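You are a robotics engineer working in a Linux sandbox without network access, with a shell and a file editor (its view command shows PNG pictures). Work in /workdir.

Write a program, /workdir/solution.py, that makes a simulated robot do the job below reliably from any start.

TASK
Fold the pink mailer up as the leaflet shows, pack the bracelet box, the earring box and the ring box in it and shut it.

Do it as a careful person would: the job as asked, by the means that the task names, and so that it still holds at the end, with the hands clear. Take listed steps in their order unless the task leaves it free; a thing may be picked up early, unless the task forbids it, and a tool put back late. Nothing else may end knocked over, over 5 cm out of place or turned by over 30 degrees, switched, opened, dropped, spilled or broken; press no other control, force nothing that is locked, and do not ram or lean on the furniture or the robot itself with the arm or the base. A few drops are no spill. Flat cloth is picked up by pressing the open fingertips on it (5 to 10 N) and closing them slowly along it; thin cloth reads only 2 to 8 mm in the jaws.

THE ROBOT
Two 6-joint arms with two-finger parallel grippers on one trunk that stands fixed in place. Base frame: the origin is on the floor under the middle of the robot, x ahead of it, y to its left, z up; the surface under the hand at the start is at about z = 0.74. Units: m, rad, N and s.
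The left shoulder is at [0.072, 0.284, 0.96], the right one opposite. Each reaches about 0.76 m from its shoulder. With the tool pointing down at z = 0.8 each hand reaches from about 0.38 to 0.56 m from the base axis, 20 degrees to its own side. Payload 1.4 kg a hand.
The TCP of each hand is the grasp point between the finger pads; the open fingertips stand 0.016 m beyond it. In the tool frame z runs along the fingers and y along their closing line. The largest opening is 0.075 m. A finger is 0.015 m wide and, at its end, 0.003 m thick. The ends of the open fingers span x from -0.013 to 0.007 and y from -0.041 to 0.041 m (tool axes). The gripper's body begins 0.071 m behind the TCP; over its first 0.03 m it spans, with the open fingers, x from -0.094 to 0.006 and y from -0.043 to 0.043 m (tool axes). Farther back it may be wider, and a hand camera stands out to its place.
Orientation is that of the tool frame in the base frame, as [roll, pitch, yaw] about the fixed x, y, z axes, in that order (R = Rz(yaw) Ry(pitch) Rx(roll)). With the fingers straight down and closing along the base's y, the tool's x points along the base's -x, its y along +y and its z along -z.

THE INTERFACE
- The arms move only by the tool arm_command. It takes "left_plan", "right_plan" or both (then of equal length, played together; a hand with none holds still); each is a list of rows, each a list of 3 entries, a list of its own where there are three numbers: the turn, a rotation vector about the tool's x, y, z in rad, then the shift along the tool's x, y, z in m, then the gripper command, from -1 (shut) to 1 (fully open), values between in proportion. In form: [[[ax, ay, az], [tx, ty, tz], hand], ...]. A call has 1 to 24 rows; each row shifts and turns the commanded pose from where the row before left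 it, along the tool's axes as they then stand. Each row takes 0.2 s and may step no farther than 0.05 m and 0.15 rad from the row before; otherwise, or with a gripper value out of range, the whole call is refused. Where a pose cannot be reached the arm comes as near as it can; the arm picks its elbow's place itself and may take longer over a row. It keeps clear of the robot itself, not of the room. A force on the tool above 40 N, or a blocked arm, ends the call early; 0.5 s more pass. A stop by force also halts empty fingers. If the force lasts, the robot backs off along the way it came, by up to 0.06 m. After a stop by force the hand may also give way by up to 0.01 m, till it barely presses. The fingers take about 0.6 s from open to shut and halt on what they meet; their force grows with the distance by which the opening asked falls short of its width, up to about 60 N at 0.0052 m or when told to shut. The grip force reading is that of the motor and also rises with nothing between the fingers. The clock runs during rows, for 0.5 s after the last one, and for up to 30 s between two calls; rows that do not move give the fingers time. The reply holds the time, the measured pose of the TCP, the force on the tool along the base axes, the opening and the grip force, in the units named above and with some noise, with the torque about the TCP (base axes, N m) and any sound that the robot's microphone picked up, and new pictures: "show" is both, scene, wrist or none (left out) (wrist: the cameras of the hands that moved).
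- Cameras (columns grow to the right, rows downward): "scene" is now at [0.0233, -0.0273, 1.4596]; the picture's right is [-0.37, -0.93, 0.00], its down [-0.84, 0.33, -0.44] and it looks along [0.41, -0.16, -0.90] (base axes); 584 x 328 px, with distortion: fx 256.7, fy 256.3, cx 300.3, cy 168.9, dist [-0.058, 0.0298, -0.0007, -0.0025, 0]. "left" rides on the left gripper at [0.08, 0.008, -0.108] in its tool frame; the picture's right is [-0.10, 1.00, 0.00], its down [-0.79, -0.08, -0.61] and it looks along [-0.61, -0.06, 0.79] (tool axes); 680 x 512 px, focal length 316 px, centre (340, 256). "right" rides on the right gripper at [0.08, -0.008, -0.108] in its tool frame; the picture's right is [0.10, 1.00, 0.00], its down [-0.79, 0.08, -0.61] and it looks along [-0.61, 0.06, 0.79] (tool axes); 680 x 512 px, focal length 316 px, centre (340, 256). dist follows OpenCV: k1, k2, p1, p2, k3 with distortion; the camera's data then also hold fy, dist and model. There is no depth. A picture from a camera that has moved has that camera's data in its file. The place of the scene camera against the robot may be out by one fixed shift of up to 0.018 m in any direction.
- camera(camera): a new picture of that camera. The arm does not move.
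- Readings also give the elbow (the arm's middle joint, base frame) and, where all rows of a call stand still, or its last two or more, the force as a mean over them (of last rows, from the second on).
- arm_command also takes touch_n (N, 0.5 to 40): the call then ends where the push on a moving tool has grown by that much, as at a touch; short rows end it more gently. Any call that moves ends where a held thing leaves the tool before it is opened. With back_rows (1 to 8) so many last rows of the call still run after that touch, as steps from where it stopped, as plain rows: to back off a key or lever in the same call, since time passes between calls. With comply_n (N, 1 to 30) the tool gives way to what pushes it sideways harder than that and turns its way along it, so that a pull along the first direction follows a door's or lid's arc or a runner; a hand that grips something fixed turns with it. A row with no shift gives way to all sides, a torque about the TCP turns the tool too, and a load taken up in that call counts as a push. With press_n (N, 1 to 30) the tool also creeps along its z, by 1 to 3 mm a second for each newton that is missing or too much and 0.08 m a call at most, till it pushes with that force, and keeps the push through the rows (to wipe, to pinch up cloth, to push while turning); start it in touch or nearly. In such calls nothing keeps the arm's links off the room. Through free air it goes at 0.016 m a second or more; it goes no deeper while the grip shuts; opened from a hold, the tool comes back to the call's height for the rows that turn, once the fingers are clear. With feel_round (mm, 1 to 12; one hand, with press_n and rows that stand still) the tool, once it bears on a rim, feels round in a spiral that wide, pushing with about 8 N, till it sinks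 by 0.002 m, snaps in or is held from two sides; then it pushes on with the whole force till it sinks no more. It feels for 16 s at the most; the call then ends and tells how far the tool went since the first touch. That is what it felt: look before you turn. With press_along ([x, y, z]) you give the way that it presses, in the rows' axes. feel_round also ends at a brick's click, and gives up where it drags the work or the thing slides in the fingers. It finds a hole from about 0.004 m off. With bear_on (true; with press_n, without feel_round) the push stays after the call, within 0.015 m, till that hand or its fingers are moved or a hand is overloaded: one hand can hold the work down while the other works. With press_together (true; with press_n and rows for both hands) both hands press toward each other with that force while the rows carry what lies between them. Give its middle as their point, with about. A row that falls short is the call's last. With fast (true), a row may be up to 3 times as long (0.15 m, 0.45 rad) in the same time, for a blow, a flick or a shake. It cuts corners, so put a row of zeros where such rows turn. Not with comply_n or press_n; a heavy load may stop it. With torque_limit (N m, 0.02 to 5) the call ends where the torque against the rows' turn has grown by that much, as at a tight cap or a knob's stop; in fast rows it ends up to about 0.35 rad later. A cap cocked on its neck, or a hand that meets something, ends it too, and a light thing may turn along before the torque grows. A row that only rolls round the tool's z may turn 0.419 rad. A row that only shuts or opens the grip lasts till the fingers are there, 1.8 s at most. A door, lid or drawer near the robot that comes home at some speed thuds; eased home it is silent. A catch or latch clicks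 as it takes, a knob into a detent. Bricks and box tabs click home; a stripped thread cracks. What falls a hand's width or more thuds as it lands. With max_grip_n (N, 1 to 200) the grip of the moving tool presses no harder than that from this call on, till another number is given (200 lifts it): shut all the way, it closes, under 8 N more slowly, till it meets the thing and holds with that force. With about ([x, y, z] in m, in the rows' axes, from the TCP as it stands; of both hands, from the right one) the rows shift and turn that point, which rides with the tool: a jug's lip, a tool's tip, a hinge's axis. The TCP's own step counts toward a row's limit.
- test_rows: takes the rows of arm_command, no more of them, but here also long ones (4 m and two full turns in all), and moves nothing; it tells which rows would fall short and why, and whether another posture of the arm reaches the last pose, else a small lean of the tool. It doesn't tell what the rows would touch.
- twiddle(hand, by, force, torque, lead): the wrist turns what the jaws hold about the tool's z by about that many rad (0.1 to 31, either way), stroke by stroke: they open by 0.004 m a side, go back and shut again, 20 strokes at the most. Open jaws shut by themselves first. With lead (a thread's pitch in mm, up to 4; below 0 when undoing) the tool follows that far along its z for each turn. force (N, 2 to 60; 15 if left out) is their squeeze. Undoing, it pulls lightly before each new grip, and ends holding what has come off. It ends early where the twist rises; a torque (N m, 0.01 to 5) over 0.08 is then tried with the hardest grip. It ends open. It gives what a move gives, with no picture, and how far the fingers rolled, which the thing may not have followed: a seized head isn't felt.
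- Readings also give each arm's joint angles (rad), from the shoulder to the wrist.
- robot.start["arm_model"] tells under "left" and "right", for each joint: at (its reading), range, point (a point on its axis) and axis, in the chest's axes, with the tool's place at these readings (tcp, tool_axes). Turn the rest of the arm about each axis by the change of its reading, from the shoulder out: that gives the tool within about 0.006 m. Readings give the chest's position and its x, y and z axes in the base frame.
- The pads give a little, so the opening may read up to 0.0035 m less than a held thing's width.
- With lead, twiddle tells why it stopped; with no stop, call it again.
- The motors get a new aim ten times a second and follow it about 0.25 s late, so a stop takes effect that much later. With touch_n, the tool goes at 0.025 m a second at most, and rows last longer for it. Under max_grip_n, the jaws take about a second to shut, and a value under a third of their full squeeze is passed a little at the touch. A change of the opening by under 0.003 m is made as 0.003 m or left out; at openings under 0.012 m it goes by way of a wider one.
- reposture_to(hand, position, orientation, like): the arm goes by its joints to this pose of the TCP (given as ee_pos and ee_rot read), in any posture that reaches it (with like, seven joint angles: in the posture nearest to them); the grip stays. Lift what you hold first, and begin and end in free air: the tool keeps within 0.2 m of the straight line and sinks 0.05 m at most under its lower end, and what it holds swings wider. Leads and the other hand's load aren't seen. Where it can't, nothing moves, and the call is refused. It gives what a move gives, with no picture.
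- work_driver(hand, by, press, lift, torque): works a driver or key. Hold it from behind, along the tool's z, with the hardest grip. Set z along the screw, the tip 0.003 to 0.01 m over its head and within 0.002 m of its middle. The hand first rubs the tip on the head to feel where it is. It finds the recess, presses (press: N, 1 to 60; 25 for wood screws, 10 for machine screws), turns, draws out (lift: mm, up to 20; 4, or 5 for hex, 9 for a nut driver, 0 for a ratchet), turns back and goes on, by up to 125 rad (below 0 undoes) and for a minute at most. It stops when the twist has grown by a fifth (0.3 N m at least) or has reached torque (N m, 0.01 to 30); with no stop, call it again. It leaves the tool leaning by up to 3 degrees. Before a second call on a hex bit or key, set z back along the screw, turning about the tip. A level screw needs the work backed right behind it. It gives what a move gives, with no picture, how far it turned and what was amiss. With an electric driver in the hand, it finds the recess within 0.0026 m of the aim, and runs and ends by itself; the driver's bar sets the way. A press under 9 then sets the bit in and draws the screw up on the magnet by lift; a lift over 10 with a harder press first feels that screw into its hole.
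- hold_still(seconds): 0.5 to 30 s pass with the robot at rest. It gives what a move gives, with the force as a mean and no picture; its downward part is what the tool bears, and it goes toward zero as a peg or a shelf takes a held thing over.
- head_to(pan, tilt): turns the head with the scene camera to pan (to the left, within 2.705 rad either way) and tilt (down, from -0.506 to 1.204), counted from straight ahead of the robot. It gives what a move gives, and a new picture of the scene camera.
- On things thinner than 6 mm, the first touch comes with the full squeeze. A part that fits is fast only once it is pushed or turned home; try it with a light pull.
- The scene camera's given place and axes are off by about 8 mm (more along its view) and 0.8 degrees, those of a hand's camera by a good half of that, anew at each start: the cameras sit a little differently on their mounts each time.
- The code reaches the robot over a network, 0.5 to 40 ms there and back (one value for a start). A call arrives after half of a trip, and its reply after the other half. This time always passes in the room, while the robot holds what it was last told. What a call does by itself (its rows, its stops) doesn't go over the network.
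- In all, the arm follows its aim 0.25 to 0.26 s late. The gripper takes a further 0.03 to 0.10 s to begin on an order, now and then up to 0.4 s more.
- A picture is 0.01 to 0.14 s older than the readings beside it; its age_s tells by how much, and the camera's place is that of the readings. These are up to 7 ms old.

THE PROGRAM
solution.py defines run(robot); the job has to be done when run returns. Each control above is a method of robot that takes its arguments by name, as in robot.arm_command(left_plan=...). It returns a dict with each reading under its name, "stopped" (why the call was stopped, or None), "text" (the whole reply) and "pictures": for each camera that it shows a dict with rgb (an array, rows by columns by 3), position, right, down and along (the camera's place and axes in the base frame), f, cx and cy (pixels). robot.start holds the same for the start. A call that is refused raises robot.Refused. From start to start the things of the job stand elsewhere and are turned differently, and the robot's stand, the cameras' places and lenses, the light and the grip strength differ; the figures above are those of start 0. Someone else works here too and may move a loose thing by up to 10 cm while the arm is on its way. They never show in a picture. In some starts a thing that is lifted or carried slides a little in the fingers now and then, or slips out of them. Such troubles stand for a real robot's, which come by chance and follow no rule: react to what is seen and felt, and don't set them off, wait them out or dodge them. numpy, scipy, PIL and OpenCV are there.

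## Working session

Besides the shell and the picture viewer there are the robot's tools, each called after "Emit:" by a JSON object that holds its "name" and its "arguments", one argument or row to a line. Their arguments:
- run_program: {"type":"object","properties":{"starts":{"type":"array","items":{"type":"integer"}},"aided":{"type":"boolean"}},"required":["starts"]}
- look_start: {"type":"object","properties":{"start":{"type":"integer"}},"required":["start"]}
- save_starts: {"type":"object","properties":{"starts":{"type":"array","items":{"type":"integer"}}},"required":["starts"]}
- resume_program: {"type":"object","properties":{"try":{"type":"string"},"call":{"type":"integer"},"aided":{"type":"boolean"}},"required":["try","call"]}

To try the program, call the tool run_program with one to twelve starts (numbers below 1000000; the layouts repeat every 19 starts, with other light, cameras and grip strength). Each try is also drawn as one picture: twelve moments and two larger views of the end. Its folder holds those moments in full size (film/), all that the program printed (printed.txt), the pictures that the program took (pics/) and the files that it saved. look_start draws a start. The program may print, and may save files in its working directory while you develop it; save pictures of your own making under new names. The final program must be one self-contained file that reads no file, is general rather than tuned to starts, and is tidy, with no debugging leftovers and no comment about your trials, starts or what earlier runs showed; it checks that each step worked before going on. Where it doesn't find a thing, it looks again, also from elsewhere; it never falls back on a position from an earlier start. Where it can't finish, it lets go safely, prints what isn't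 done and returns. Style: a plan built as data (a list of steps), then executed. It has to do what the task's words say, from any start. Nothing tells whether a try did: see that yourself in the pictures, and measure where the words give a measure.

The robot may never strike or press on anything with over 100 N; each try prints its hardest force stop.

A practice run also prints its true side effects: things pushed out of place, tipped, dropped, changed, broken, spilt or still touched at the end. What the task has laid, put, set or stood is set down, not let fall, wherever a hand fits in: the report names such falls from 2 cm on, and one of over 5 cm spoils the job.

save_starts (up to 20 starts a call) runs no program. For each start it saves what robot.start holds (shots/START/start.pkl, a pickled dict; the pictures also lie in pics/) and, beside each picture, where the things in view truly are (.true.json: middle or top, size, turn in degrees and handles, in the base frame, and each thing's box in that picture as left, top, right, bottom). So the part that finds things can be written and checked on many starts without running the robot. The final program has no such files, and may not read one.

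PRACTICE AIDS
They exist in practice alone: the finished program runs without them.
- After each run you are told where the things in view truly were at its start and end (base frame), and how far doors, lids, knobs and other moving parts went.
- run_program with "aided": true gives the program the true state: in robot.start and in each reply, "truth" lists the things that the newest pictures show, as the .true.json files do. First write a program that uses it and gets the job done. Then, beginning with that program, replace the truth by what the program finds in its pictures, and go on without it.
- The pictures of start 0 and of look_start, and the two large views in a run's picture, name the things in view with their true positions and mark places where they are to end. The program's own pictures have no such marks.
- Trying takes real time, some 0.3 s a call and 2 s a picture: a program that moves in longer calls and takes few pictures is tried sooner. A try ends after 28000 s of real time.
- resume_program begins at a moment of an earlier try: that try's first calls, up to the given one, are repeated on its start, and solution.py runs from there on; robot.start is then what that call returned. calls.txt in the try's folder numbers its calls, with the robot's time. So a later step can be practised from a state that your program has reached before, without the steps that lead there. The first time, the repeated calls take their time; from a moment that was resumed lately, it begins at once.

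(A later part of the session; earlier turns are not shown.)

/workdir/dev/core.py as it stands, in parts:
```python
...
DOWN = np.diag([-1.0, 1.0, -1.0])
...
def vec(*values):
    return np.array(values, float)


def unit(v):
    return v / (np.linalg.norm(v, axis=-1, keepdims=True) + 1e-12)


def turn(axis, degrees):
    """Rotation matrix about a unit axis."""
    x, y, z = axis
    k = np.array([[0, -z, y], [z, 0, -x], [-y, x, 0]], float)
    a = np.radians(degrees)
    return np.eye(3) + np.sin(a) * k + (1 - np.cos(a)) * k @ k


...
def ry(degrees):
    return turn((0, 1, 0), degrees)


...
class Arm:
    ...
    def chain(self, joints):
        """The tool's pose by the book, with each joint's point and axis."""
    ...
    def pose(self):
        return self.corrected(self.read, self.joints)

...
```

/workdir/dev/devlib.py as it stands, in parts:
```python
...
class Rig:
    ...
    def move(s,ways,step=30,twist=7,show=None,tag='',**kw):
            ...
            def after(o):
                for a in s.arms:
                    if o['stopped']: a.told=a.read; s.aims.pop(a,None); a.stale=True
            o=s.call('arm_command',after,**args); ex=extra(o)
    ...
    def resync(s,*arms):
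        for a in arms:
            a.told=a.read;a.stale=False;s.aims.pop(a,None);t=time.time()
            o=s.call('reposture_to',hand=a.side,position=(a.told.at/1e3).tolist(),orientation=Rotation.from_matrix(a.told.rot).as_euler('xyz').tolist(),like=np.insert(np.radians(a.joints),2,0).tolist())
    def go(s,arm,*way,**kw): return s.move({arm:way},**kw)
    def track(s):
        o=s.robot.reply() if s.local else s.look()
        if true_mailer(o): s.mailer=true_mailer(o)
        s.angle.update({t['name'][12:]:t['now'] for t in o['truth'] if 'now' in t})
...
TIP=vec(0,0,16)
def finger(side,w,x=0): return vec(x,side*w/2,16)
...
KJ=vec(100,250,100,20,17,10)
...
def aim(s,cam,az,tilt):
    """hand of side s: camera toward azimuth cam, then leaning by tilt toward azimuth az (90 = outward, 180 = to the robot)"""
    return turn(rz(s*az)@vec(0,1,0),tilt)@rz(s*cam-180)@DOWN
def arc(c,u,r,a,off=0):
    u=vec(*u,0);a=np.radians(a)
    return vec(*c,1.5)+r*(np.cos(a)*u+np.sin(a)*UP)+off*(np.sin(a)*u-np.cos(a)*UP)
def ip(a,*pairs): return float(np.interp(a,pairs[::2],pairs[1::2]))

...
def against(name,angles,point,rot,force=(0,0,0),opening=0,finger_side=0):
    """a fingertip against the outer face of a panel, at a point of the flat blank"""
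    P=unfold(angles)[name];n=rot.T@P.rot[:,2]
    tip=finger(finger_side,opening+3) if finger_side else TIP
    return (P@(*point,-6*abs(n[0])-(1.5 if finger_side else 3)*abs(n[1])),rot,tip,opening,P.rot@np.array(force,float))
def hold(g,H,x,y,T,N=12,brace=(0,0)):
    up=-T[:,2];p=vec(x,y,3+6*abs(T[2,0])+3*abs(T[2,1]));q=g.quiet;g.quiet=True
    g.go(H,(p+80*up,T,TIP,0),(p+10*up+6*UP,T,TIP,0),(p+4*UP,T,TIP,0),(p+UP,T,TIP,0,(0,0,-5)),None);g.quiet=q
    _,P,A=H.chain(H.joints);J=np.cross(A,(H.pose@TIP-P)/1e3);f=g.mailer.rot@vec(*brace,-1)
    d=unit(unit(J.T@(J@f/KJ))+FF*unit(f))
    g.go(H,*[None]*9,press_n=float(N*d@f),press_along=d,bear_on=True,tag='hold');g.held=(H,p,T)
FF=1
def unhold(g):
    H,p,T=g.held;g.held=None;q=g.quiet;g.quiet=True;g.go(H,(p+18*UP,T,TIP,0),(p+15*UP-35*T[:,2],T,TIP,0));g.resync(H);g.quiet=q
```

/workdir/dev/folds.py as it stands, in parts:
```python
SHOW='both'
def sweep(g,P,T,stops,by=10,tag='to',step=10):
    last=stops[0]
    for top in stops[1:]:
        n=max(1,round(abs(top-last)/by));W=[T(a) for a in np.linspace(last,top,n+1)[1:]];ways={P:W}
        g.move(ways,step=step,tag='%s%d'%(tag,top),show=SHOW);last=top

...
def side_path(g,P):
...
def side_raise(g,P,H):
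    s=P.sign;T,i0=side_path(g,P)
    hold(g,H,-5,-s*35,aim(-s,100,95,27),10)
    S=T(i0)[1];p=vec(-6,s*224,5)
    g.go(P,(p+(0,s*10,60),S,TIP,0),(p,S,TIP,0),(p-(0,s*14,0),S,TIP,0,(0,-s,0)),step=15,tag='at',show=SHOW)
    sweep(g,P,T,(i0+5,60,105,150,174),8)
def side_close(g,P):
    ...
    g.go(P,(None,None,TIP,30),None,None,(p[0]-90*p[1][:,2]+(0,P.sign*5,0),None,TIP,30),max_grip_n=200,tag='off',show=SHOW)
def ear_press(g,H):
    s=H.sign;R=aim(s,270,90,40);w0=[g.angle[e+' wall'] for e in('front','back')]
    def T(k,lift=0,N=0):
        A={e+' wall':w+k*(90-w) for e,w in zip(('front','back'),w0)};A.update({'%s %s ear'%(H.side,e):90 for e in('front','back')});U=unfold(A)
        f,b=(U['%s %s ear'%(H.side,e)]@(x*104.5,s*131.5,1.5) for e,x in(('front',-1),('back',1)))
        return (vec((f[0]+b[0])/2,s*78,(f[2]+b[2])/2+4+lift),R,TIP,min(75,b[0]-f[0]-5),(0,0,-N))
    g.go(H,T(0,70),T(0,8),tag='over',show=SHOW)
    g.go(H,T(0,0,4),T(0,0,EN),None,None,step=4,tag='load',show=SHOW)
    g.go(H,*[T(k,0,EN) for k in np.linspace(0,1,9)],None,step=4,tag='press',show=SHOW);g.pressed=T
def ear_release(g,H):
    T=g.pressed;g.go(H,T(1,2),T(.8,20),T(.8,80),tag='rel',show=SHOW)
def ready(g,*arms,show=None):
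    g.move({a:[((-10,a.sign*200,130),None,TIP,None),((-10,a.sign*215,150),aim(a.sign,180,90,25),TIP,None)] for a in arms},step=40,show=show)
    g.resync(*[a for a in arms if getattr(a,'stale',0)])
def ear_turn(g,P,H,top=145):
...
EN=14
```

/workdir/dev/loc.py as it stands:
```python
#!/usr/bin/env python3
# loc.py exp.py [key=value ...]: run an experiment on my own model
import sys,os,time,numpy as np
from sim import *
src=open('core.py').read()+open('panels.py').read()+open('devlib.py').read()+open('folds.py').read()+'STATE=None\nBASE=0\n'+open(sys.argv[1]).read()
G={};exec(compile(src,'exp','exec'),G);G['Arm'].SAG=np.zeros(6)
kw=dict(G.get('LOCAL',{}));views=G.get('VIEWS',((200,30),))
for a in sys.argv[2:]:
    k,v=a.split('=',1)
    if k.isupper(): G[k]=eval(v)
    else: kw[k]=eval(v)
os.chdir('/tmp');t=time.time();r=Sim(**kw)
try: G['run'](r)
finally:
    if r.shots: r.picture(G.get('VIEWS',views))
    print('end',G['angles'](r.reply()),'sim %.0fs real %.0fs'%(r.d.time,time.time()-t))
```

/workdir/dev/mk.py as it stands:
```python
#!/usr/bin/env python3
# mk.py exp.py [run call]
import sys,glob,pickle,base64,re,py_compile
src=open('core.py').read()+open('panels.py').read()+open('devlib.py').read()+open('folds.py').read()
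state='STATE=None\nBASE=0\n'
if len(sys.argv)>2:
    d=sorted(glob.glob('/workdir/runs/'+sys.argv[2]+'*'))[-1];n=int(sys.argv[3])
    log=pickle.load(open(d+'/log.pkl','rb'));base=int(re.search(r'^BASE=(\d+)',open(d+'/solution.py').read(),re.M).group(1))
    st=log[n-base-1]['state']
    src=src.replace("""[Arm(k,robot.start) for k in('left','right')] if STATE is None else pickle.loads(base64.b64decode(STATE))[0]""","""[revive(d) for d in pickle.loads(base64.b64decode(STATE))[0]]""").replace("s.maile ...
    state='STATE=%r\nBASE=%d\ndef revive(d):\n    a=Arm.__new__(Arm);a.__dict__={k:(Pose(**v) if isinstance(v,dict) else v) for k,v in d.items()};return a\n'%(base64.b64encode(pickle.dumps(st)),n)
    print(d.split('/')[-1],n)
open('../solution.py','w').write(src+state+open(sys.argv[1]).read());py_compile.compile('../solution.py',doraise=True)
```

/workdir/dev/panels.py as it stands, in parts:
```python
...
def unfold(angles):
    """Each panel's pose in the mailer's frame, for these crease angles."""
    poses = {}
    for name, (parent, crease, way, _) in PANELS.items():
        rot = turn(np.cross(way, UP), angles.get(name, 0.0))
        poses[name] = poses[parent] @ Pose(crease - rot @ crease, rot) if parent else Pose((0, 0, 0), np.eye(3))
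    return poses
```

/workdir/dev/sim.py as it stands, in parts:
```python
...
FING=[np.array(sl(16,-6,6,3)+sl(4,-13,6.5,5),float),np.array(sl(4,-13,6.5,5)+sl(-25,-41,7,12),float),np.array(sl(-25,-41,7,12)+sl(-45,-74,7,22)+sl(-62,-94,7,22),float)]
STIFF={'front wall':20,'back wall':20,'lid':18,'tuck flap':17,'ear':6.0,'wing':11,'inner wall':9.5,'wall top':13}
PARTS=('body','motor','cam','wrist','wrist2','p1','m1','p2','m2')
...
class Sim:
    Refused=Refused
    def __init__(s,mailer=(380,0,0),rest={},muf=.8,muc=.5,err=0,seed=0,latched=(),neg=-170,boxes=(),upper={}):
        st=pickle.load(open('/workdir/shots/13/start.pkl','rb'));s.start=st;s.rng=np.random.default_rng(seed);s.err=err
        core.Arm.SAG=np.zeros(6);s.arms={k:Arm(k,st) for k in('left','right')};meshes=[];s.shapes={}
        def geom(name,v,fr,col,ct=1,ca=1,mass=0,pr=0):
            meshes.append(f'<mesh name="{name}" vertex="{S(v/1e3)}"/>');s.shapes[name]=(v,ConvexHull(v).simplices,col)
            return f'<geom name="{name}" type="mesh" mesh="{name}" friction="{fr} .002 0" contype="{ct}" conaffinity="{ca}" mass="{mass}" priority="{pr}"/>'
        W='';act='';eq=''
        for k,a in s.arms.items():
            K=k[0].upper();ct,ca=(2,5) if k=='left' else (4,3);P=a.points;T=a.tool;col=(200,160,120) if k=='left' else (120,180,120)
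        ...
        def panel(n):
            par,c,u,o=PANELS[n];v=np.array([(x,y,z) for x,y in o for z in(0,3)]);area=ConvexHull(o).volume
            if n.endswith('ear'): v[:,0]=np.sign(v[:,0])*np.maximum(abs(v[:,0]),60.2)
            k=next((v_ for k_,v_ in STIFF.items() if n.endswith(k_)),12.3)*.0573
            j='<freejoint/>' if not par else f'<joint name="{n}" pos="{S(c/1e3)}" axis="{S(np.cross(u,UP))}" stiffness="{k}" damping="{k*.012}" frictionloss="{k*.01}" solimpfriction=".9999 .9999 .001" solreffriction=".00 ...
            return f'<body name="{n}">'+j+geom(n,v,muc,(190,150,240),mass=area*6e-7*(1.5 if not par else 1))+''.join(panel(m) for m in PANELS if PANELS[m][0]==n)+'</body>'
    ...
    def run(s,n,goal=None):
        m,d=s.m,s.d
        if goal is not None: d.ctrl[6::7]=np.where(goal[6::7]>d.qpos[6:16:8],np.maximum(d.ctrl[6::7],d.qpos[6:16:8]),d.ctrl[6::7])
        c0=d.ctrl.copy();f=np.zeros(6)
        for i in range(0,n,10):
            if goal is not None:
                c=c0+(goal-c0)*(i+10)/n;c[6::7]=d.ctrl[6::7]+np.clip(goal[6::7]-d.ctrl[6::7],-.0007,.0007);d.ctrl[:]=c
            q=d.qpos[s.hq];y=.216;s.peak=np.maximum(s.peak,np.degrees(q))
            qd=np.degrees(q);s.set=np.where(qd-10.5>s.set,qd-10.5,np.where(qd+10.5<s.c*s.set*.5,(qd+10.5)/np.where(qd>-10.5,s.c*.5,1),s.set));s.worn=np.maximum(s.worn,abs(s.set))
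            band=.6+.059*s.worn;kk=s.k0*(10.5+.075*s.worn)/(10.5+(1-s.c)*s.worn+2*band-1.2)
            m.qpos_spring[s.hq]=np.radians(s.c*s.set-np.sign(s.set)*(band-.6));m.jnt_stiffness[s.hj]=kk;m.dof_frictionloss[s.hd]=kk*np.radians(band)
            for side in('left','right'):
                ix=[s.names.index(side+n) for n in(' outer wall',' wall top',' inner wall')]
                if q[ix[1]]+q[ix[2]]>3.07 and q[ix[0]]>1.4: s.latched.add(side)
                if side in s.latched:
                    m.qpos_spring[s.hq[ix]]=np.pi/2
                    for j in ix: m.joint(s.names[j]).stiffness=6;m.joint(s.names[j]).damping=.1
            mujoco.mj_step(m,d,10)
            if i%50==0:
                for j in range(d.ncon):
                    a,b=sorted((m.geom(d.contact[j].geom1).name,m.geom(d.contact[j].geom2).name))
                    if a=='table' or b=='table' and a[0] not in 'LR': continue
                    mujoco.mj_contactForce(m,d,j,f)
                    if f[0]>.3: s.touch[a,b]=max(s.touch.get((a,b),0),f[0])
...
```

View /tmp/a.png

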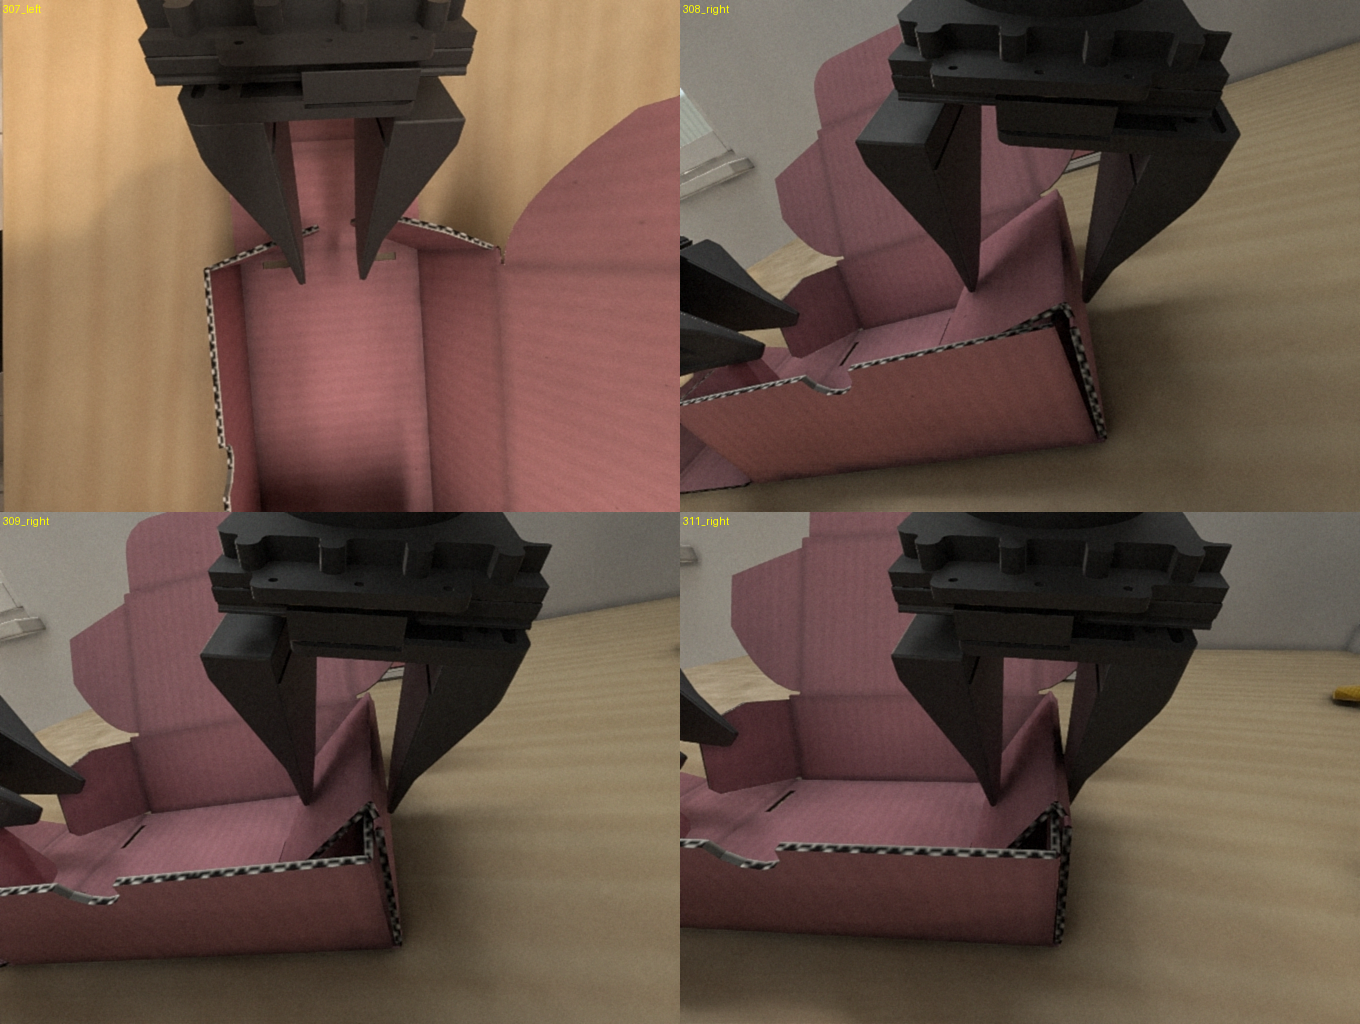

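```bash
cd /workdir/dev; python3 - <<'E'
s=open('sim.py').read()
s=s.replace("'inner wall':9.5,'wall top':13}","'wall top':19}")
s=s.replace('''range="{np.radians(neg)} 3"''','''range="{np.radians(neg)} {2.09 if n.endswith('inner wall') else 3}"''')
s=s.replace("if q[ix[1]]+q[ix[2]]>3.07 and q[ix[0]]>1.4","if q[ix[1]]+q[ix[2]]>3.05 and q[ix[0]]>1.4 and q[ix[1]]>1.3")
open('sim.py','w').write(s)
s=open('devlib.py').read()
s=s.replace("""    _,P,A=H.chain(H.joints);J=np.cross(A,(H.pose@TIP-P)/1e3);f=g.mailer.rot@vec(*brace,-1)
    d=unit(unit(J.T@(J@f/KJ))+FF*unit(f))
    g.go(H,*[None]*9,press_n=float(N*d@f),press_along=d,bear_on=True,tag='hold');g.held=(H,p,T)
""","""    bear(g,H,N,brace);g.held=(H,p,T)
def bear(g,H,N,brace=(0,0),rows=9):
    _,P,A=H.chain(H.joints);J=np.cross(A,(H.pose@TIP-P)/1e3);f=g.mailer.rot@vec(*brace,-1)
    d=unit(unit(J.T@(J@f/KJ))+FF*unit(f))
    g.go(H,*[None]*rows,press_n=float(N*d@f),press_along=d,bear_on=True,tag='hold')
""")
s=s.replace("""                    if o['stopped']: a.told=a.read; s.aims.pop(a,None); a.stale=True""","""                    if o['stopped']: a.told=a.read; s.aims.pop(a,None); a.stale=True; s.stops=getattr(s,'stops',0)+1""")
open('devlib.py','w').write(s)
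s=open('folds.py').read()
a=s.index("def ear_press");b=s.index("def ready")
s=s[:a]+'''def ear_press(g,H):
    s=H.sign;R=aim(s,270,90,40);w0=[g.angle[e+' wall'] for e in('front','back')]
    def T(k,lift=0,N=0,inward=0):
        A={e+' wall':w+k*(EW-w) for e,w in zip(('front','back'),w0)};A.update({'%s %s ear'%(H.side,e):90 for e in('front','back')});U=unfold(A)
        f,b=(U['%s %s ear'%(H.side,e)]@(x*104.5,s*131.5,1.5) for e,x in(('front',-1),('back',1)))
        return (vec((f[0]+b[0])/2+N*EX,s*(78-inward-N*.4),(f[2]+b[2])/2+4+lift),R,TIP,min(75,b[0]-f[0]-5),(0,0,-N))
    g.go(H,T(0,70),T(0,8),tag='over',show=SHOW)
    g.go(H,T(0,0,4),T(0,0,EN),None,None,step=4,tag='load',show=SHOW)
    g.go(H,*[T(k,0,EN) for k in np.linspace(0,1,9)],None,step=4,tag='press',show=SHOW);g.pressed=T
    bear(g,H,12,rows=3)
def ear_release(g,H):
    T=g.pressed;g.go(H,T(1,0,5,12),T(.8,5,0,14),T(.8,20,0,14),T(.8,80),tag='rel',show=SHOW);g.resync(H)
EW,EX=87,.35
'''+s[b:]+'''
def side_leave(g,P):
    T,_=side_path(g,P);p=T(110);g.go(P,T(140),p,(p[0]+(0,P.sign*50,0),p[1],TIP,30),step=20,tag='leave',show=SHOW)
#      outer top inner rho lean gap  push
ROLL=[(57, 4,38,30,45,30,0,0),(57, 4,38,15,45,22,0,0),(75,5,42,14,42,14,2,0),(91,7,46,13,35,10,3.5,3),(91,25,55,12,32,7,3,10),(90,45,62,12,28,1,0,13),
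      (90,65,70,13,20,0,0,14),(90,80,75,20,10,0,0,14),(90,88,85,36,3,0,0,12)]
def roll_path(g,P):
    s=P.sign;n=P.side
    def T(k,back=0):
        o,t,i,rho,lean,gap,side,down=(np.interp(k,range(len(ROLL)),c) for c in zip(*ROLL));R=turn((1,0,0),-s*lean)@ry(-22)@DOWN
        A={n+' outer wall':o,n+' wall top':t,n+' inner wall':i};p=against(n+' inner wall',A,(-6,s*(161+rho)),R,(0,0,0),0,-s)[0]
        w=(arc((0,93.3),(0,1),61,o,1.5)[1]+gap-abs(p[1]))/np.cos(np.radians(lean))
        p,_,tp,_,_=against(n+' inner wall',A,(-6,s*(161+rho)),R,(0,0,0),w,-s)
        return (p+(0,s*back,0),R,tp,w,(0,-s*side,-down))
    return T
def side_roll(g,P,upto=8):
    T=roll_path(g,P);g.go(P,T(0,40),T(1,10),tag='at',show=SHOW)
    g.go(P,T(1),T(2),T(3),step=8,tag='k3',show=SHOW)
    for k in range(4,upto+1):
        for _ in range(3):
            if not g.go(P,T(k-.5),T(k),None,step=2.5,tag='k%d'%k,show=SHOW,max_grip_n=40)['stopped']: break
def side_finish(g,P):
    s=P.sign;R=ry(-22)@DOWN;p=vec(-6,s*90,22)
    g.go(P,(p,R,TIP,0,(0,0,-8)),None,None,None,max_grip_n=12,tag='squeeze',show=SHOW)
    g.go(P,(p,R,TIP,0,(0,0,-22)),None,None,max_grip_n=20,tag='push',show=SHOW)
    g.go(P,(p,R,TIP,0),(p,R,TIP,70),None,None,max_grip_n=200,tag='open',show=SHOW)
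    g.go(P,(p-90*R[:,2],R,TIP,70),tag='off',show=SHOW)
'''
s=s.replace("sweep(g,P,T,(i0+5,60,105,150,174),8)","sweep(g,P,T,(i0+5,105,155),8)")
open('folds.py','w').write(s)
E
cat > e24.py <<'E'
LOCAL=dict(mailer=(400,0,0),rest={'right lid wing':18,'back wall':68,'lid':-13,'front wall':68,'right inner wall':20,'left inner wall':20,'right front ear':74,'left front ear':74,'right back ear':73,'left back ear':74});VIEWS=((180,5),)
def run(robot):
    g=Rig(robot);L,R=g.arms;g.angle={'back wall':66,'lid':-13,'front wall':68};g.track();P,H=R,L
    side_raise(g,P,H);side_leave(g,P);unhold(g);g.track();ear_press(g,H);side_roll(g,P);side_finish(g,P);ear_release(g,H);ready(g,L,R,show='both');g.track()
E
./loc.py e24.py | sed 's/Rw=18 //; s/Li=20 //; s/ M4.* t0//; s/lid=-1. //' | ./flt 280
```

```text
2 hold l(-7,38,6) e(-2,3,-1) F(1,0,11) Lbe=74 Lfe=74 Rbe=73 Rfe=74 Ri=20 b=65 f=68 
4 at r(-7,-207,5) e(-1,3,0) F(4,-1,-2) Lbe=74 Lfe=74 Rbe=73 Rfe=74 Ri=20 b=64 f=68 
5 to105 r(-4,-116,108) e(2,2,4) F(4,-3,1) w38 Lbe=74 Lfe=74 Rbe=73 Rfe=75 Ri=40 Ro=60 Rt=7 b=64 f=67 Rp0~riw:3 Rp1~riw:0 rbe~row:1 rfe~row:1
6 to155 r(-4,-55,92) e(2,0,3) F(-3,-4,4) w60 Lbe=74 Lfe=74 Rbe=88 Rfe=88 Ri=59 Ro=87 Rt=9 b=61 f=65 Rp0~riw:4 rbe~row:1 rfe~row:1
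7 leave r(-6,-161,103) e(0,0,-2) F(1,0,-2) w30 Lbe=74 Lfe=74 Rbe=74 Rfe=75 Ri=31 Ro=50 b=61 f=65 Rp0~riw:3 rbe~row:1 rbe~rwt:1 rfe~row:1 rfe~rwt:1
11 over l(1,77,76) e(-1,-1,1) F(-1,0,1) w75 Lbe=74 Lfe=74 Rbe=74 Rfe=75 Ri=31 Ro=50 b=61 f=65 
12 load l(2,78,61) e(-5,6,-6) F(-7,3,17) w75 Lbe=77 Lfe=74 Rbe=73 Rfe=74 Ri=31 Ro=49 b=59 f=65 Lm1~lbe:15 Lp1~lfe:0
13 press l(-3,78,49) e(-8,6,-7) F(-4,2,17) w30 Lbe=74 Lfe=75 Rbe=84 Rfe=74 Ri=31 Ro=44 b=89 f=66 Lm1~lbe:15 Lp1~lfe:4 rbe~row:4
14 hold l(-3,78,48) e(-8,6,-7) F(-3,2,16) w30 Lbe=73 Lfe=74 Rbe=84 Rfe=74 Ri=31 Ro=44 b=89 f=66 Lm1~lbe:12 Lp1~lfe:4 rbe~row:2
15 at r(-5,-141,76) e(1,0,2) F(-1,-1,3) w26 Lbe=72 Lfe=74 Rbe=83 Rfe=74 Ri=26 Ro=37 b=89 f=65 Lm1~lbe:13 Lp1~lfe:4 Rp0~riw:1 rbe~row:3
16 k3 r(-2,-91,76) e(4,-8,-3) F(-1,-7,4) w26 Lbe=71 Lfe=73 Rbe=88 Rfe=81 Ri=11 Ro=74 Rt=-6 Rw=15 b=89 f=64 Lm1~lbe:13 Lp1~lfe:4 Rm0~riw:6 Rm0~row:6 Rm0~rwt:14 Rp1~riw:4 Rp2~riw:4 rbe~row:4 rfe~row:1 riw~rlw:1
17 k4 r(-13,-93,59) e(-7,-15,-15) F(0,-5,4) w27 Lbe=70 Lfe=73 Rbe=87 Rfe=75 Ri=24 Ro=63 Rw=15 b=89 f=64 Lm1~lbe:12 Lp1~lfe:7 Rbody~riw:4 Rm0~row:7 Rm1~rwt:2 Rp2~riw:3 rbe~row:1 rfe~row:1 riw~rlw:1
18 k5 r(-15,-106,49) e(-9,-30,-19) F(-2,-9,13) w23 Lbe=69 Lfe=73 Rbe=86 Rfe=75 Ri=34 Ro=54 Rt=2 Rw=15 b=89 f=63 Lm1~lbe:13 Lp1~lfe:4 Rbody~riw:17 Rm0~row:5 Rm0~rwt:6 Rm1~riw:1 Rm1~rwt:7 Rp2~riw:15 rbe~row:1 rfe~row:0
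19 k6 r(-16,-115,40) e(-10,-39,-19) F(-1,-11,13) w21 Lbe=68 Lfe=72 Rbe=86 Rfe=75 Ri=45 Ro=47 Rt=5 Rw=15 b=90 f=63 Lm1~lbe:12 Lp1~lfe:4 Rbody~riw:18 Rm0~rwt:4 Rm1~riw:6 Rm1~rwt:8 Rp2~riw:19 rbe~row:1
20 k7 r(-17,-121,33) e(-11,-45,-14) F(-1,-12,15) w21 Lbe=66 Lfe=72 Rbe=86 Rfe=75 Ri=56 Ro=43 Rt=8 Rw=15 b=90 f=62 Lm1~lbe:13 Lp1~lfe:3 Rbody~riw:16 Rm0~rwt:2 Rm1~riw:12 Rm1~rwt:2 Rp0~row:2 Rp2~riw:12 rbe~row:2
21 k8 r(-17,-122,32) e(-11,-43,5) F(-10,-16,39) w19 Lbe=68 Lfe=70 Rbe=85 Rfe=74 Ri=27 Ro=43 Rt=43 Rw=14 b=89 f=60 lid=-8 Lm1~lbe:16 Lp1~lfe:4 Rbody~riw:16 Rm0~rwt:17 Rm1~riw:21 Rm1~rwt:18 Rp0~row:46 Rp2~riw:10 rbe~row:3 riw~rlw:1
22 squeeze r(-16,-134,29) e(-10,-44,7) F(-6,-14,33) w25 Lbe=68 Lfe=69 Rbe=84 Rfe=75 Ri=29 Ro=37 Rt=37 Rw=14 b=89 f=61 lid=-8 Lm1~lbe:17 Lp1~lfe:4 Rbody~riw:1 Rm0~riw:8 Rm0~rwt:9 Rm1~riw:8 Rm1~rwt:9 Rp0~row:46 Rp2~rfe:2 rbe~row:3
23 push r(-16,-135,26) e(-10,-45,4) F(-4,-13,41) w27 Lbe=69 Lfe=67 Rbe=81 Rfe=77 Ri=29 Ro=32 Rt=42 Rw=14 b=88 f=61 lid=-8 Lm1~lbe:19 Lp1~lfe:7 Rm0~riw:11 Rm0~rwt:6 Rm1~riw:11 Rm1~rwt:6 Rp0~row:54 Rp2~rfe:2 rbe~row:4
24 open r(-13,-115,21) e(-7,-25,-1) F(-3,-7,7) w70 Lbe=67 Lfe=65 Rbe=81 Rfe=120 Ri=32 Ro=28 Rt=40 Rw=14 b=89 f=60 lid=-8 Lm1~lbe:19 Lp1~lfe:7 Rbody~riw:5 Rm0~riw:17 Rm0~rwt:23 Rm1~riw:17 Rm1~rwt:25 Rp0~row:62 Rp2~rfe:3 Rp2~riw:2 rbe~row:6
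25 off r(-39,-90,105) e(1,0,0) F(1,0,-1) w70 Lbe=66 Lfe=64 Lo=3 Rbe=87 Rfe=75 Ri=26 Ro=50 Rt=36 Rw=12 b=90 f=57 M402,1,745 -1 t3 Lm1~lbe:15 Lp1~lfe:3 Rbody~riw:5 Rm0~riw:3 Rm0~rwt:1 Rm1~riw:3 Rp1~rfe:3 Rp2~rfe:1 rbe~row:7 riw~rlw:1
26 rel l(0,78,136) e(-1,0,-2) F(1,-1,-1) w39 Lbe=75 Lfe=73 Rbe=74 Rfe=75 Ri=26 Ro=49 Rt=36 Rw=14 b=65 f=53 lid=-9 Lm1~lbe:12 Lp1~lfe:3 rbe~row:2 riw~rlw:1
28 l(-10,215,150) e(0,0,0) F(4,1,0) w39 r(-10,-215,150) e(0,0,0) F(-5,1,0) w70 Lbe=75 Lfe=73 Rbe=74 Rfe=74 Ri=26 Ro=49 Rt=36 Rw=14 b=65 f=53 lid=-9 
end Lbe=75 Lfe=73 Rbe=74 Rfe=74 Ri=26 Ro=49 Rt=36 Rw=14 b=65 f=53 lid=-9 sim 59s real 17s
```

```bash
cd /workdir/dev; python3 - <<'E'
s=open('folds.py').read()
s=s.replace("sweep(g,P,T,(i0+5,105,155),8)","sweep(g,P,T,(i0+5,105,170),8)").replace("EW,EX=87,.35","EW,EX=87,0")
s=s.replace("ROLL=[(57, 4,38,30,45,30,0,0),(57, 4,38,15,45,22,0,0),(75,5,42,14,42,14,2,0),(91,7,46,13,35,10,3.5,3),","ROLL=[(88,12,66,42,22,6,0,2),(90,4,38,30,35,0,2,0),(91,4,36,13,40,2,3,0),(91,9,48,12,36,4,3.5,4),")
s=s.replace("""T=roll_path(g,P);g.go(P,T(0,40),T(1,10),tag='at',show=SHOW)
    g.go(P,T(1),T(2),T(3),step=8,tag='k3',show=SHOW)""","""T=roll_path(g,P)
    for k in (1,2,3): g.go(P,T(k-1),T(k-.5),T(k),step=6,tag='k%d'%k,show=SHOW)""")
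open('folds.py','w').write(s)
E
sed -i 's/side_leave(g,P);//' e24.py
./loc.py e24.py | sed 's/Rw=18 //; s/Li=20 //; s/ M4.* t0//; s/lid=-1. //; s/L[bf]e=[0-9]* //g; s/L[pm].~l.e:[0-9]* //g' | ./flt 280 | tail -n +4
```

```text
6 to170 r(-4,-48,82) e(2,0,3) F(-3,-3,6) w67 Rbe=90 Rfe=89 Ri=68 Ro=90 Rt=10 b=61 f=65 Rp0~riw:4 rbe~row:1 rbe~rwt:1 rfe~row:1 rfe~rwt:3
10 over l(1,77,76) e(-1,-1,1) F(-1,0,1) w75 Rbe=89 Rfe=89 Ri=69 Ro=90 Rt=10 b=61 f=65 Rp0~riw:4 rbe~row:1 rbe~rwt:1 rfe~row:1
11 load l(0,80,61) e(-2,8,-6) F(-2,4,15) w75 Rbe=90 Rfe=89 Ri=69 Ro=90 Rt=9 b=61 f=65 Rp0~riw:4 rbe~row:1 rbe~rwt:1 rfe~row:1 rfe~rwt:1
12 press l(0,79,51) e(0,7,-5) F(-1,3,18) w30 Rbe=90 Rfe=90 Ri=68 Ro=90 Rt=9 b=84 f=85 Rp0~riw:4 rbe~row:2 rbe~rwt:1 rfe~row:2 rfe~rwt:1
13 hold l(0,79,51) e(0,7,-5) F(0,3,15) w30 Rbe=90 Rfe=90 Ri=68 Ro=90 Rt=9 b=84 f=85 Rp0~riw:4 rbe~row:1 rfe~row:1
14 k1 r(-4,-73,96) e(2,2,2) F(4,0,-1) w23 Rbe=88 Rfe=88 Ri=52 Ro=84 Rt=4 b=84 f=85 Rm0~rwt:5 Rp0~riw:6 rbe~row:1 rfe~row:1
15 k2 r(-4,-75,95) e(2,11,13) F(-2,-1,8) w12 Rbe=88 Rfe=88 Ri=53 Ro=84 Rt=5 b=84 f=85 Rm0~riw:6 Rp0~riw:3 rbe~row:1 rfe~row:1
16 k3 r(-3,-70,93) e(3,13,14) F(-2,-2,8) w18 Rbe=88 Rfe=88 Ri=68 Ro=82 Rt=9 b=84 f=85 Rm0~riw:10 rbe~row:1 rfe~row:1
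17 k4 r(-3,-71,83) e(3,7,9) F(-4,-3,16) w26 Rbe=86 Rfe=86 Ri=99 Ro=70 Rt=20 b=84 f=85 Rm0~riw:15 rbe~riw:3 rbe~row:1 rfe~row:1
18 k5 r(-2,-71,78) e(4,5,11) F(-6,-4,25) w22 Rbe=86 Rfe=86 Ri=99 Ro=71 Rt=21 b=84 f=85 Rm0~riw:24 rbe~riw:9 rbe~row:2 rfe~riw:3 rfe~row:1
19 k6 r(0,-65,73) e(6,10,15) F(-6,-3,28) w20 Rbe=87 Rfe=87 Ri=99 Ro=73 Rt=23 b=85 f=85 Rm0~riw:28 rbe~riw:10 rbe~row:2 rfe~riw:9 rfe~row:1
20 k7 r(4,-56,66) e(10,19,19) F(-5,0,29) w20 Rbe=88 Rfe=88 Ri=104 Ro=78 Rt=22 b=86 f=86 Rm0~riw:30 rbe~riw:17 rbe~row:1 rfe~riw:15 rfe~row:1
21 k8 r(2,-55,37) e(8,24,10) F(-1,4,13) w15 Rbe=89 Rfe=89 Ri=119 Ro=89 Rt=40 b=87 f=87 Rm0~riw:27 Rm1~riw:3 Rm2~riw:5 rbe~riw:18 rbe~row:1 rfe~riw:16 rfe~row:1
22 squeeze r(0,-71,27) e(6,19,5) F(-1,2,8) Rbe=89 Rfe=89 Ri=120 Ro=89 Rt=41 b=87 f=86 Rm0~riw:9 Rm2~riw:3 rbe~riw:3 rbe~row:1 rfe~riw:3 rfe~row:1
23 push r(-2,-69,23) e(4,21,1) F(3,6,15) Rbe=89 Rfe=89 Ri=118 Ro=89 Rt=41 b=87 f=86 Rm0~riw:5 Rm2~riw:9 rbe~riw:4 rbe~row:1 rfe~riw:3 rfe~row:1
24 open r(-1,-60,29) e(5,30,7) F(1,8,-2) w70 Rbe=89 Rfe=89 Ri=120 Ro=89 Rt=39 b=89 f=88 Rm0~riw:6 Rm2~riw:7 rbe~riw:6 rbe~row:1 rfe~riw:4 rfe~row:1 rlw~rwt:0
25 off r(-39,-91,105) e(0,-1,-1) F(1,0,-1) w70 Li=19 Rbe=74 Rfe=75 Ri=70 Ro=51 Rt=20 b=65 f=69 M394,-66,740 1 t0 Rm0~riw:5 Rm2~riw:1 rbe~riw:4 rbe~row:3 rfe~riw:3 rfe~row:3
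26 rel l(-1,79,133) e(-1,1,-6) F(1,-1,-1) w39 Li=19 Rbe=74 Rfe=75 Ri=70 Ro=50 Rt=20 b=65 f=68 M394,-66,740 1 t0 
28 l(-10,215,150) e(0,0,0) F(4,1,0) w39 r(-10,-215,150) e(0,0,0) F(-5,1,0) w70 Li=19 Rbe=74 Rfe=75 Ri=70 Ro=50 Rt=20 b=65 f=68 M394,-66,740 1 t0 
end Li=19 Rbe=74 Rfe=75 Ri=70 Ro=50 Rt=20 b=65 f=68 M394,-66,740 1 t0 sim 59s real 11s
```

```bash
cd /workdir/dev; python3 - <<'E'
s=open('folds.py').read()
a=s.index("#      outer top");b=s.index("def side_roll")
s=s[:a]+'''#      outer top inner rho gap Bz  side down
ROLL=[(88,12,66,42,4,52,0,2),(89,4,36,30,0,52,4,0),(90,4,30,RHO:=12,0,52,4,0),(91,10,46,RHO,4,52,5,5),(91,30,52,RHO,4,50,6,10),(91,50,58,RHO,3,48,4,13),
      (90,68,68,RHO+1,0,46,0,14),(90,80,76,20,0,38,0,13),(90,88,85,36,0,24,0,10)]
def roll_path(g,P):
    s=P.sign;n=P.side
    def T(k):
        o,t,i,rho,gap,Bz,side,down=(np.interp(k,range(len(ROLL)),c) for c in zip(*ROLL))
        A=unfold({n+' outer wall':o,n+' wall top':t,n+' inner wall':i})[n+' inner wall']@(-6,s*(161+rho),-1)
        d=vec(-6,s*(94.8+gap),Bz)-A;w=np.linalg.norm(d);lean=np.degrees(np.arctan2(-d[2],abs(d[1])))
        R=turn((1,0,0),-s*lean)@ry(-ip(lean,30,22,60,10))@DOWN
        return (A,R,finger(-s,w),w,(0,-s*side,-down))
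    return T
'''+s[b:]
open('folds.py','w').write(s)
s=open('sim.py').read()
s=s.replace("upper={}):","upper={},top=16,hard=.05):\n        STIFF['wall top']=top;s.hard=hard").replace("(10.5+.075*s.worn)","(10.5+s.hard*s.worn)")
open('sim.py','w').write(s)
E
cat > f2 <<'E'
#!/bin/bash
sed 's/Rw=1. //; s/Li=[12]. //; s/ M4.* t0//; s/lid=-1. //; s/L[bf]e=[0-9]* //g; s/L[pm].~l.e:[0-9]* //g; s/r.e~row:[0-3] *//g' | ./flt ${1:-260}
E
chmod +x f2; ./loc.py e24.py | ./f2 | tail -n +8
```

```text
13 hold l(0,79,51) e(0,7,-5) F(0,3,15) w30 Rbe=90 Rfe=90 Ri=68 Ro=90 Rt=10 b=84 f=84 Rp0~riw:4 
14 k1 r(-4,-78,96) e(2,0,2) F(-2,-5,5) w46 Rbe=90 Rfe=90 Ri=38 Ro=90 b=84 f=84 Rm0~row:6 Rp0~riw:4 
15 k2 r(-4,-89,82) e(2,0,2) F(1,-6,4) w29 Rbe=90 Rfe=90 Ri=38 Ro=90 b=84 f=84 Rm0~row:7 
16 k3 r(-5,-82,78) e(1,0,0) F(1,-4,2) w31 Rbe=90 Rfe=90 Ri=51 Ro=91 Rt=7 b=84 f=84 Rm0~row:6 Rp0~riw:7 
17 k4 r(-5,-75,72) e(1,2,0) F(4,-4,6) w31 Rbe=90 Rfe=90 Ri=62 Ro=91 Rt=24 b=84 f=84 Rp0~riw:10 
18 k5 r(-6,-72,64) e(0,2,-1) F(5,0,7) w29 Rbe=90 Rfe=90 Ri=66 Ro=90 Rt=44 b=84 f=84 Rm0~row:2 Rp0~riw:10 
19 k6 r(-6,-80,53) e(0,-3,-4) F(4,1,10) w22 Rbe=89 Rfe=89 Ri=90 Ro=86 Rt=54 b=84 f=84 Rm0~row:18 Rp0~riw:13 rbe~riw:1 rfe~riw:1 
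20 k7 r(-7,-78,44) e(-1,-2,-2) F(-1,0,11) w21 Rbe=89 Rfe=89 Ri=96 Ro=88 Rt=61 b=84 f=84 Rm0~row:13 Rp0~riw:14 rbe~riw:6 rfe~riw:5 
21 k8 r(-7,-80,32) e(-1,0,4) F(-5,-3,21) w17 Rbe=89 Rfe=89 Ri=99 Ro=89 Rt=70 b=84 f=84 Rm0~row:25 Rp0~riw:13 Rp1~riw:19 rbe~riw:9 rfe~riw:8 
22 squeeze r(-6,-90,26) e(0,0,4) F(-5,-3,16) w10 Rbe=89 Rfe=89 Ri=90 Ro=90 Rt=90 b=84 f=84 Rm0~row:12 Rm1~row:3 Rm2~row:2 Rp0~riw:4 Rp1~riw:12 Rp2~riw:9 rbe~riw:4 rfe~riw:3 
23 push r(-6,-90,25) e(0,0,3) F(-1,-1,27) w10 Rbe=89 Rfe=89 Ri=90 Ro=90 Rt=90 b=84 f=84 Rm0~row:1 Rm1~row:4 Rm2~row:3 Rp0~riw:3 Rp1~riw:8 Rp2~riw:8 rbe~riw:2 rfe~riw:1 
24 open r(-5,-89,24) e(1,1,2) F(0,0,2) w70 Rbe=89 Rfe=89 Ri=90 Ro=90 Rt=90 b=84 f=84 Rm0~row:10 Rm1~row:15 Rm2~row:16 Rp0~riw:15 Rp1~riw:23 Rp2~riw:23 rbe~riw:5 rfe~riw:5 
25 off r(-40,-90,105) e(0,0,-1) F(1,0,-1) w70 Rbe=89 Rfe=89 Ri=90 Ro=90 Rt=90 b=84 f=84 M401,-1,741 -0 t1 
26 rel l(0,77,138) e(0,-1,-1) F(1,-1,-1) w39 Rbe=89 Rfe=89 Ri=90 Ro=90 Rt=90 b=81 f=81 rbe~rwt:6 rfe~rwt:6
28 l(-10,215,150) e(0,0,0) F(4,1,0) w39 r(-10,-215,150) e(0,0,0) F(-5,1,0) w70 Rbe=89 Rfe=89 Ri=90 Ro=90 Rt=90 b=81 f=81 rbe~rwt:6 rfe~rwt:6
end Rbe=89 Rfe=89 Ri=90 Ro=90 Rt=90 b=81 f=81 sim 60s real 11s
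```

View /tmp/a.png

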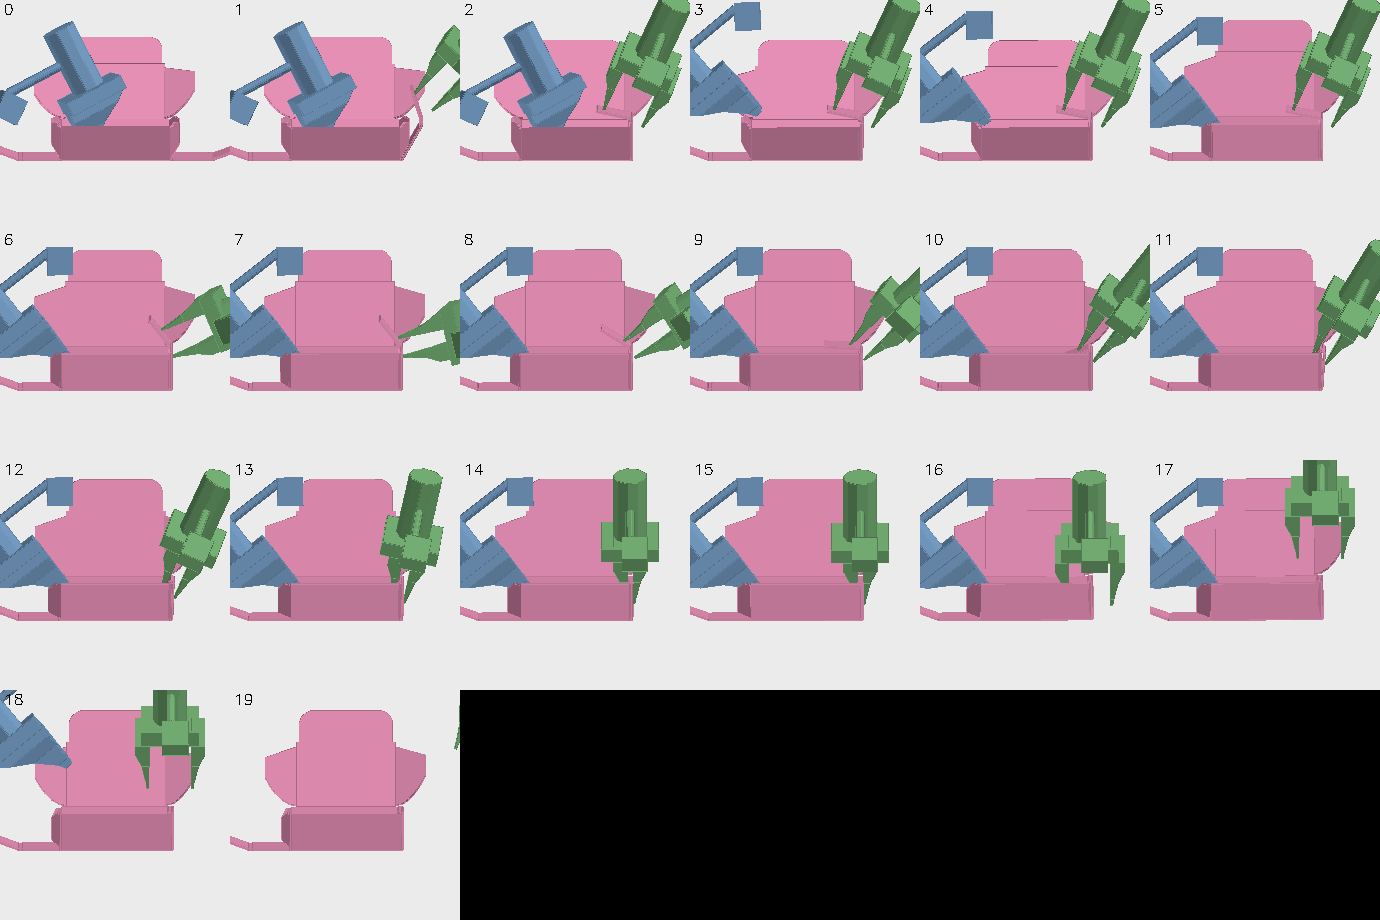

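```bash
cd /workdir/dev; cat > e24.py <<'E'
LOCAL=dict(mailer=(400,0,0),rest={'right lid wing':18,'back wall':68,'lid':-13,'front wall':68,'right inner wall':20,'left inner wall':20,'right front ear':74,'left front ear':74,'right back ear':73,'left back ear':74});VIEWS=((180,5),)
def run(robot):
    global SHOW
    g=Rig(robot);L,R=g.arms;g.angle={'back wall':66,'lid':-13,'front wall':68};g.track();P,H=R,L
    g.quiet=True;SHOW=None;side_raise(g,P,H);unhold(g);g.quiet=False;g.track();SHOW='both';ear_press(g,H);side_roll(g,P);side_finish(g,P);ear_release(g,H);ready(g,L,R,show='both');g.track()
E
./mk.py e24.py 044 238
```

```text
044_start13 238
```

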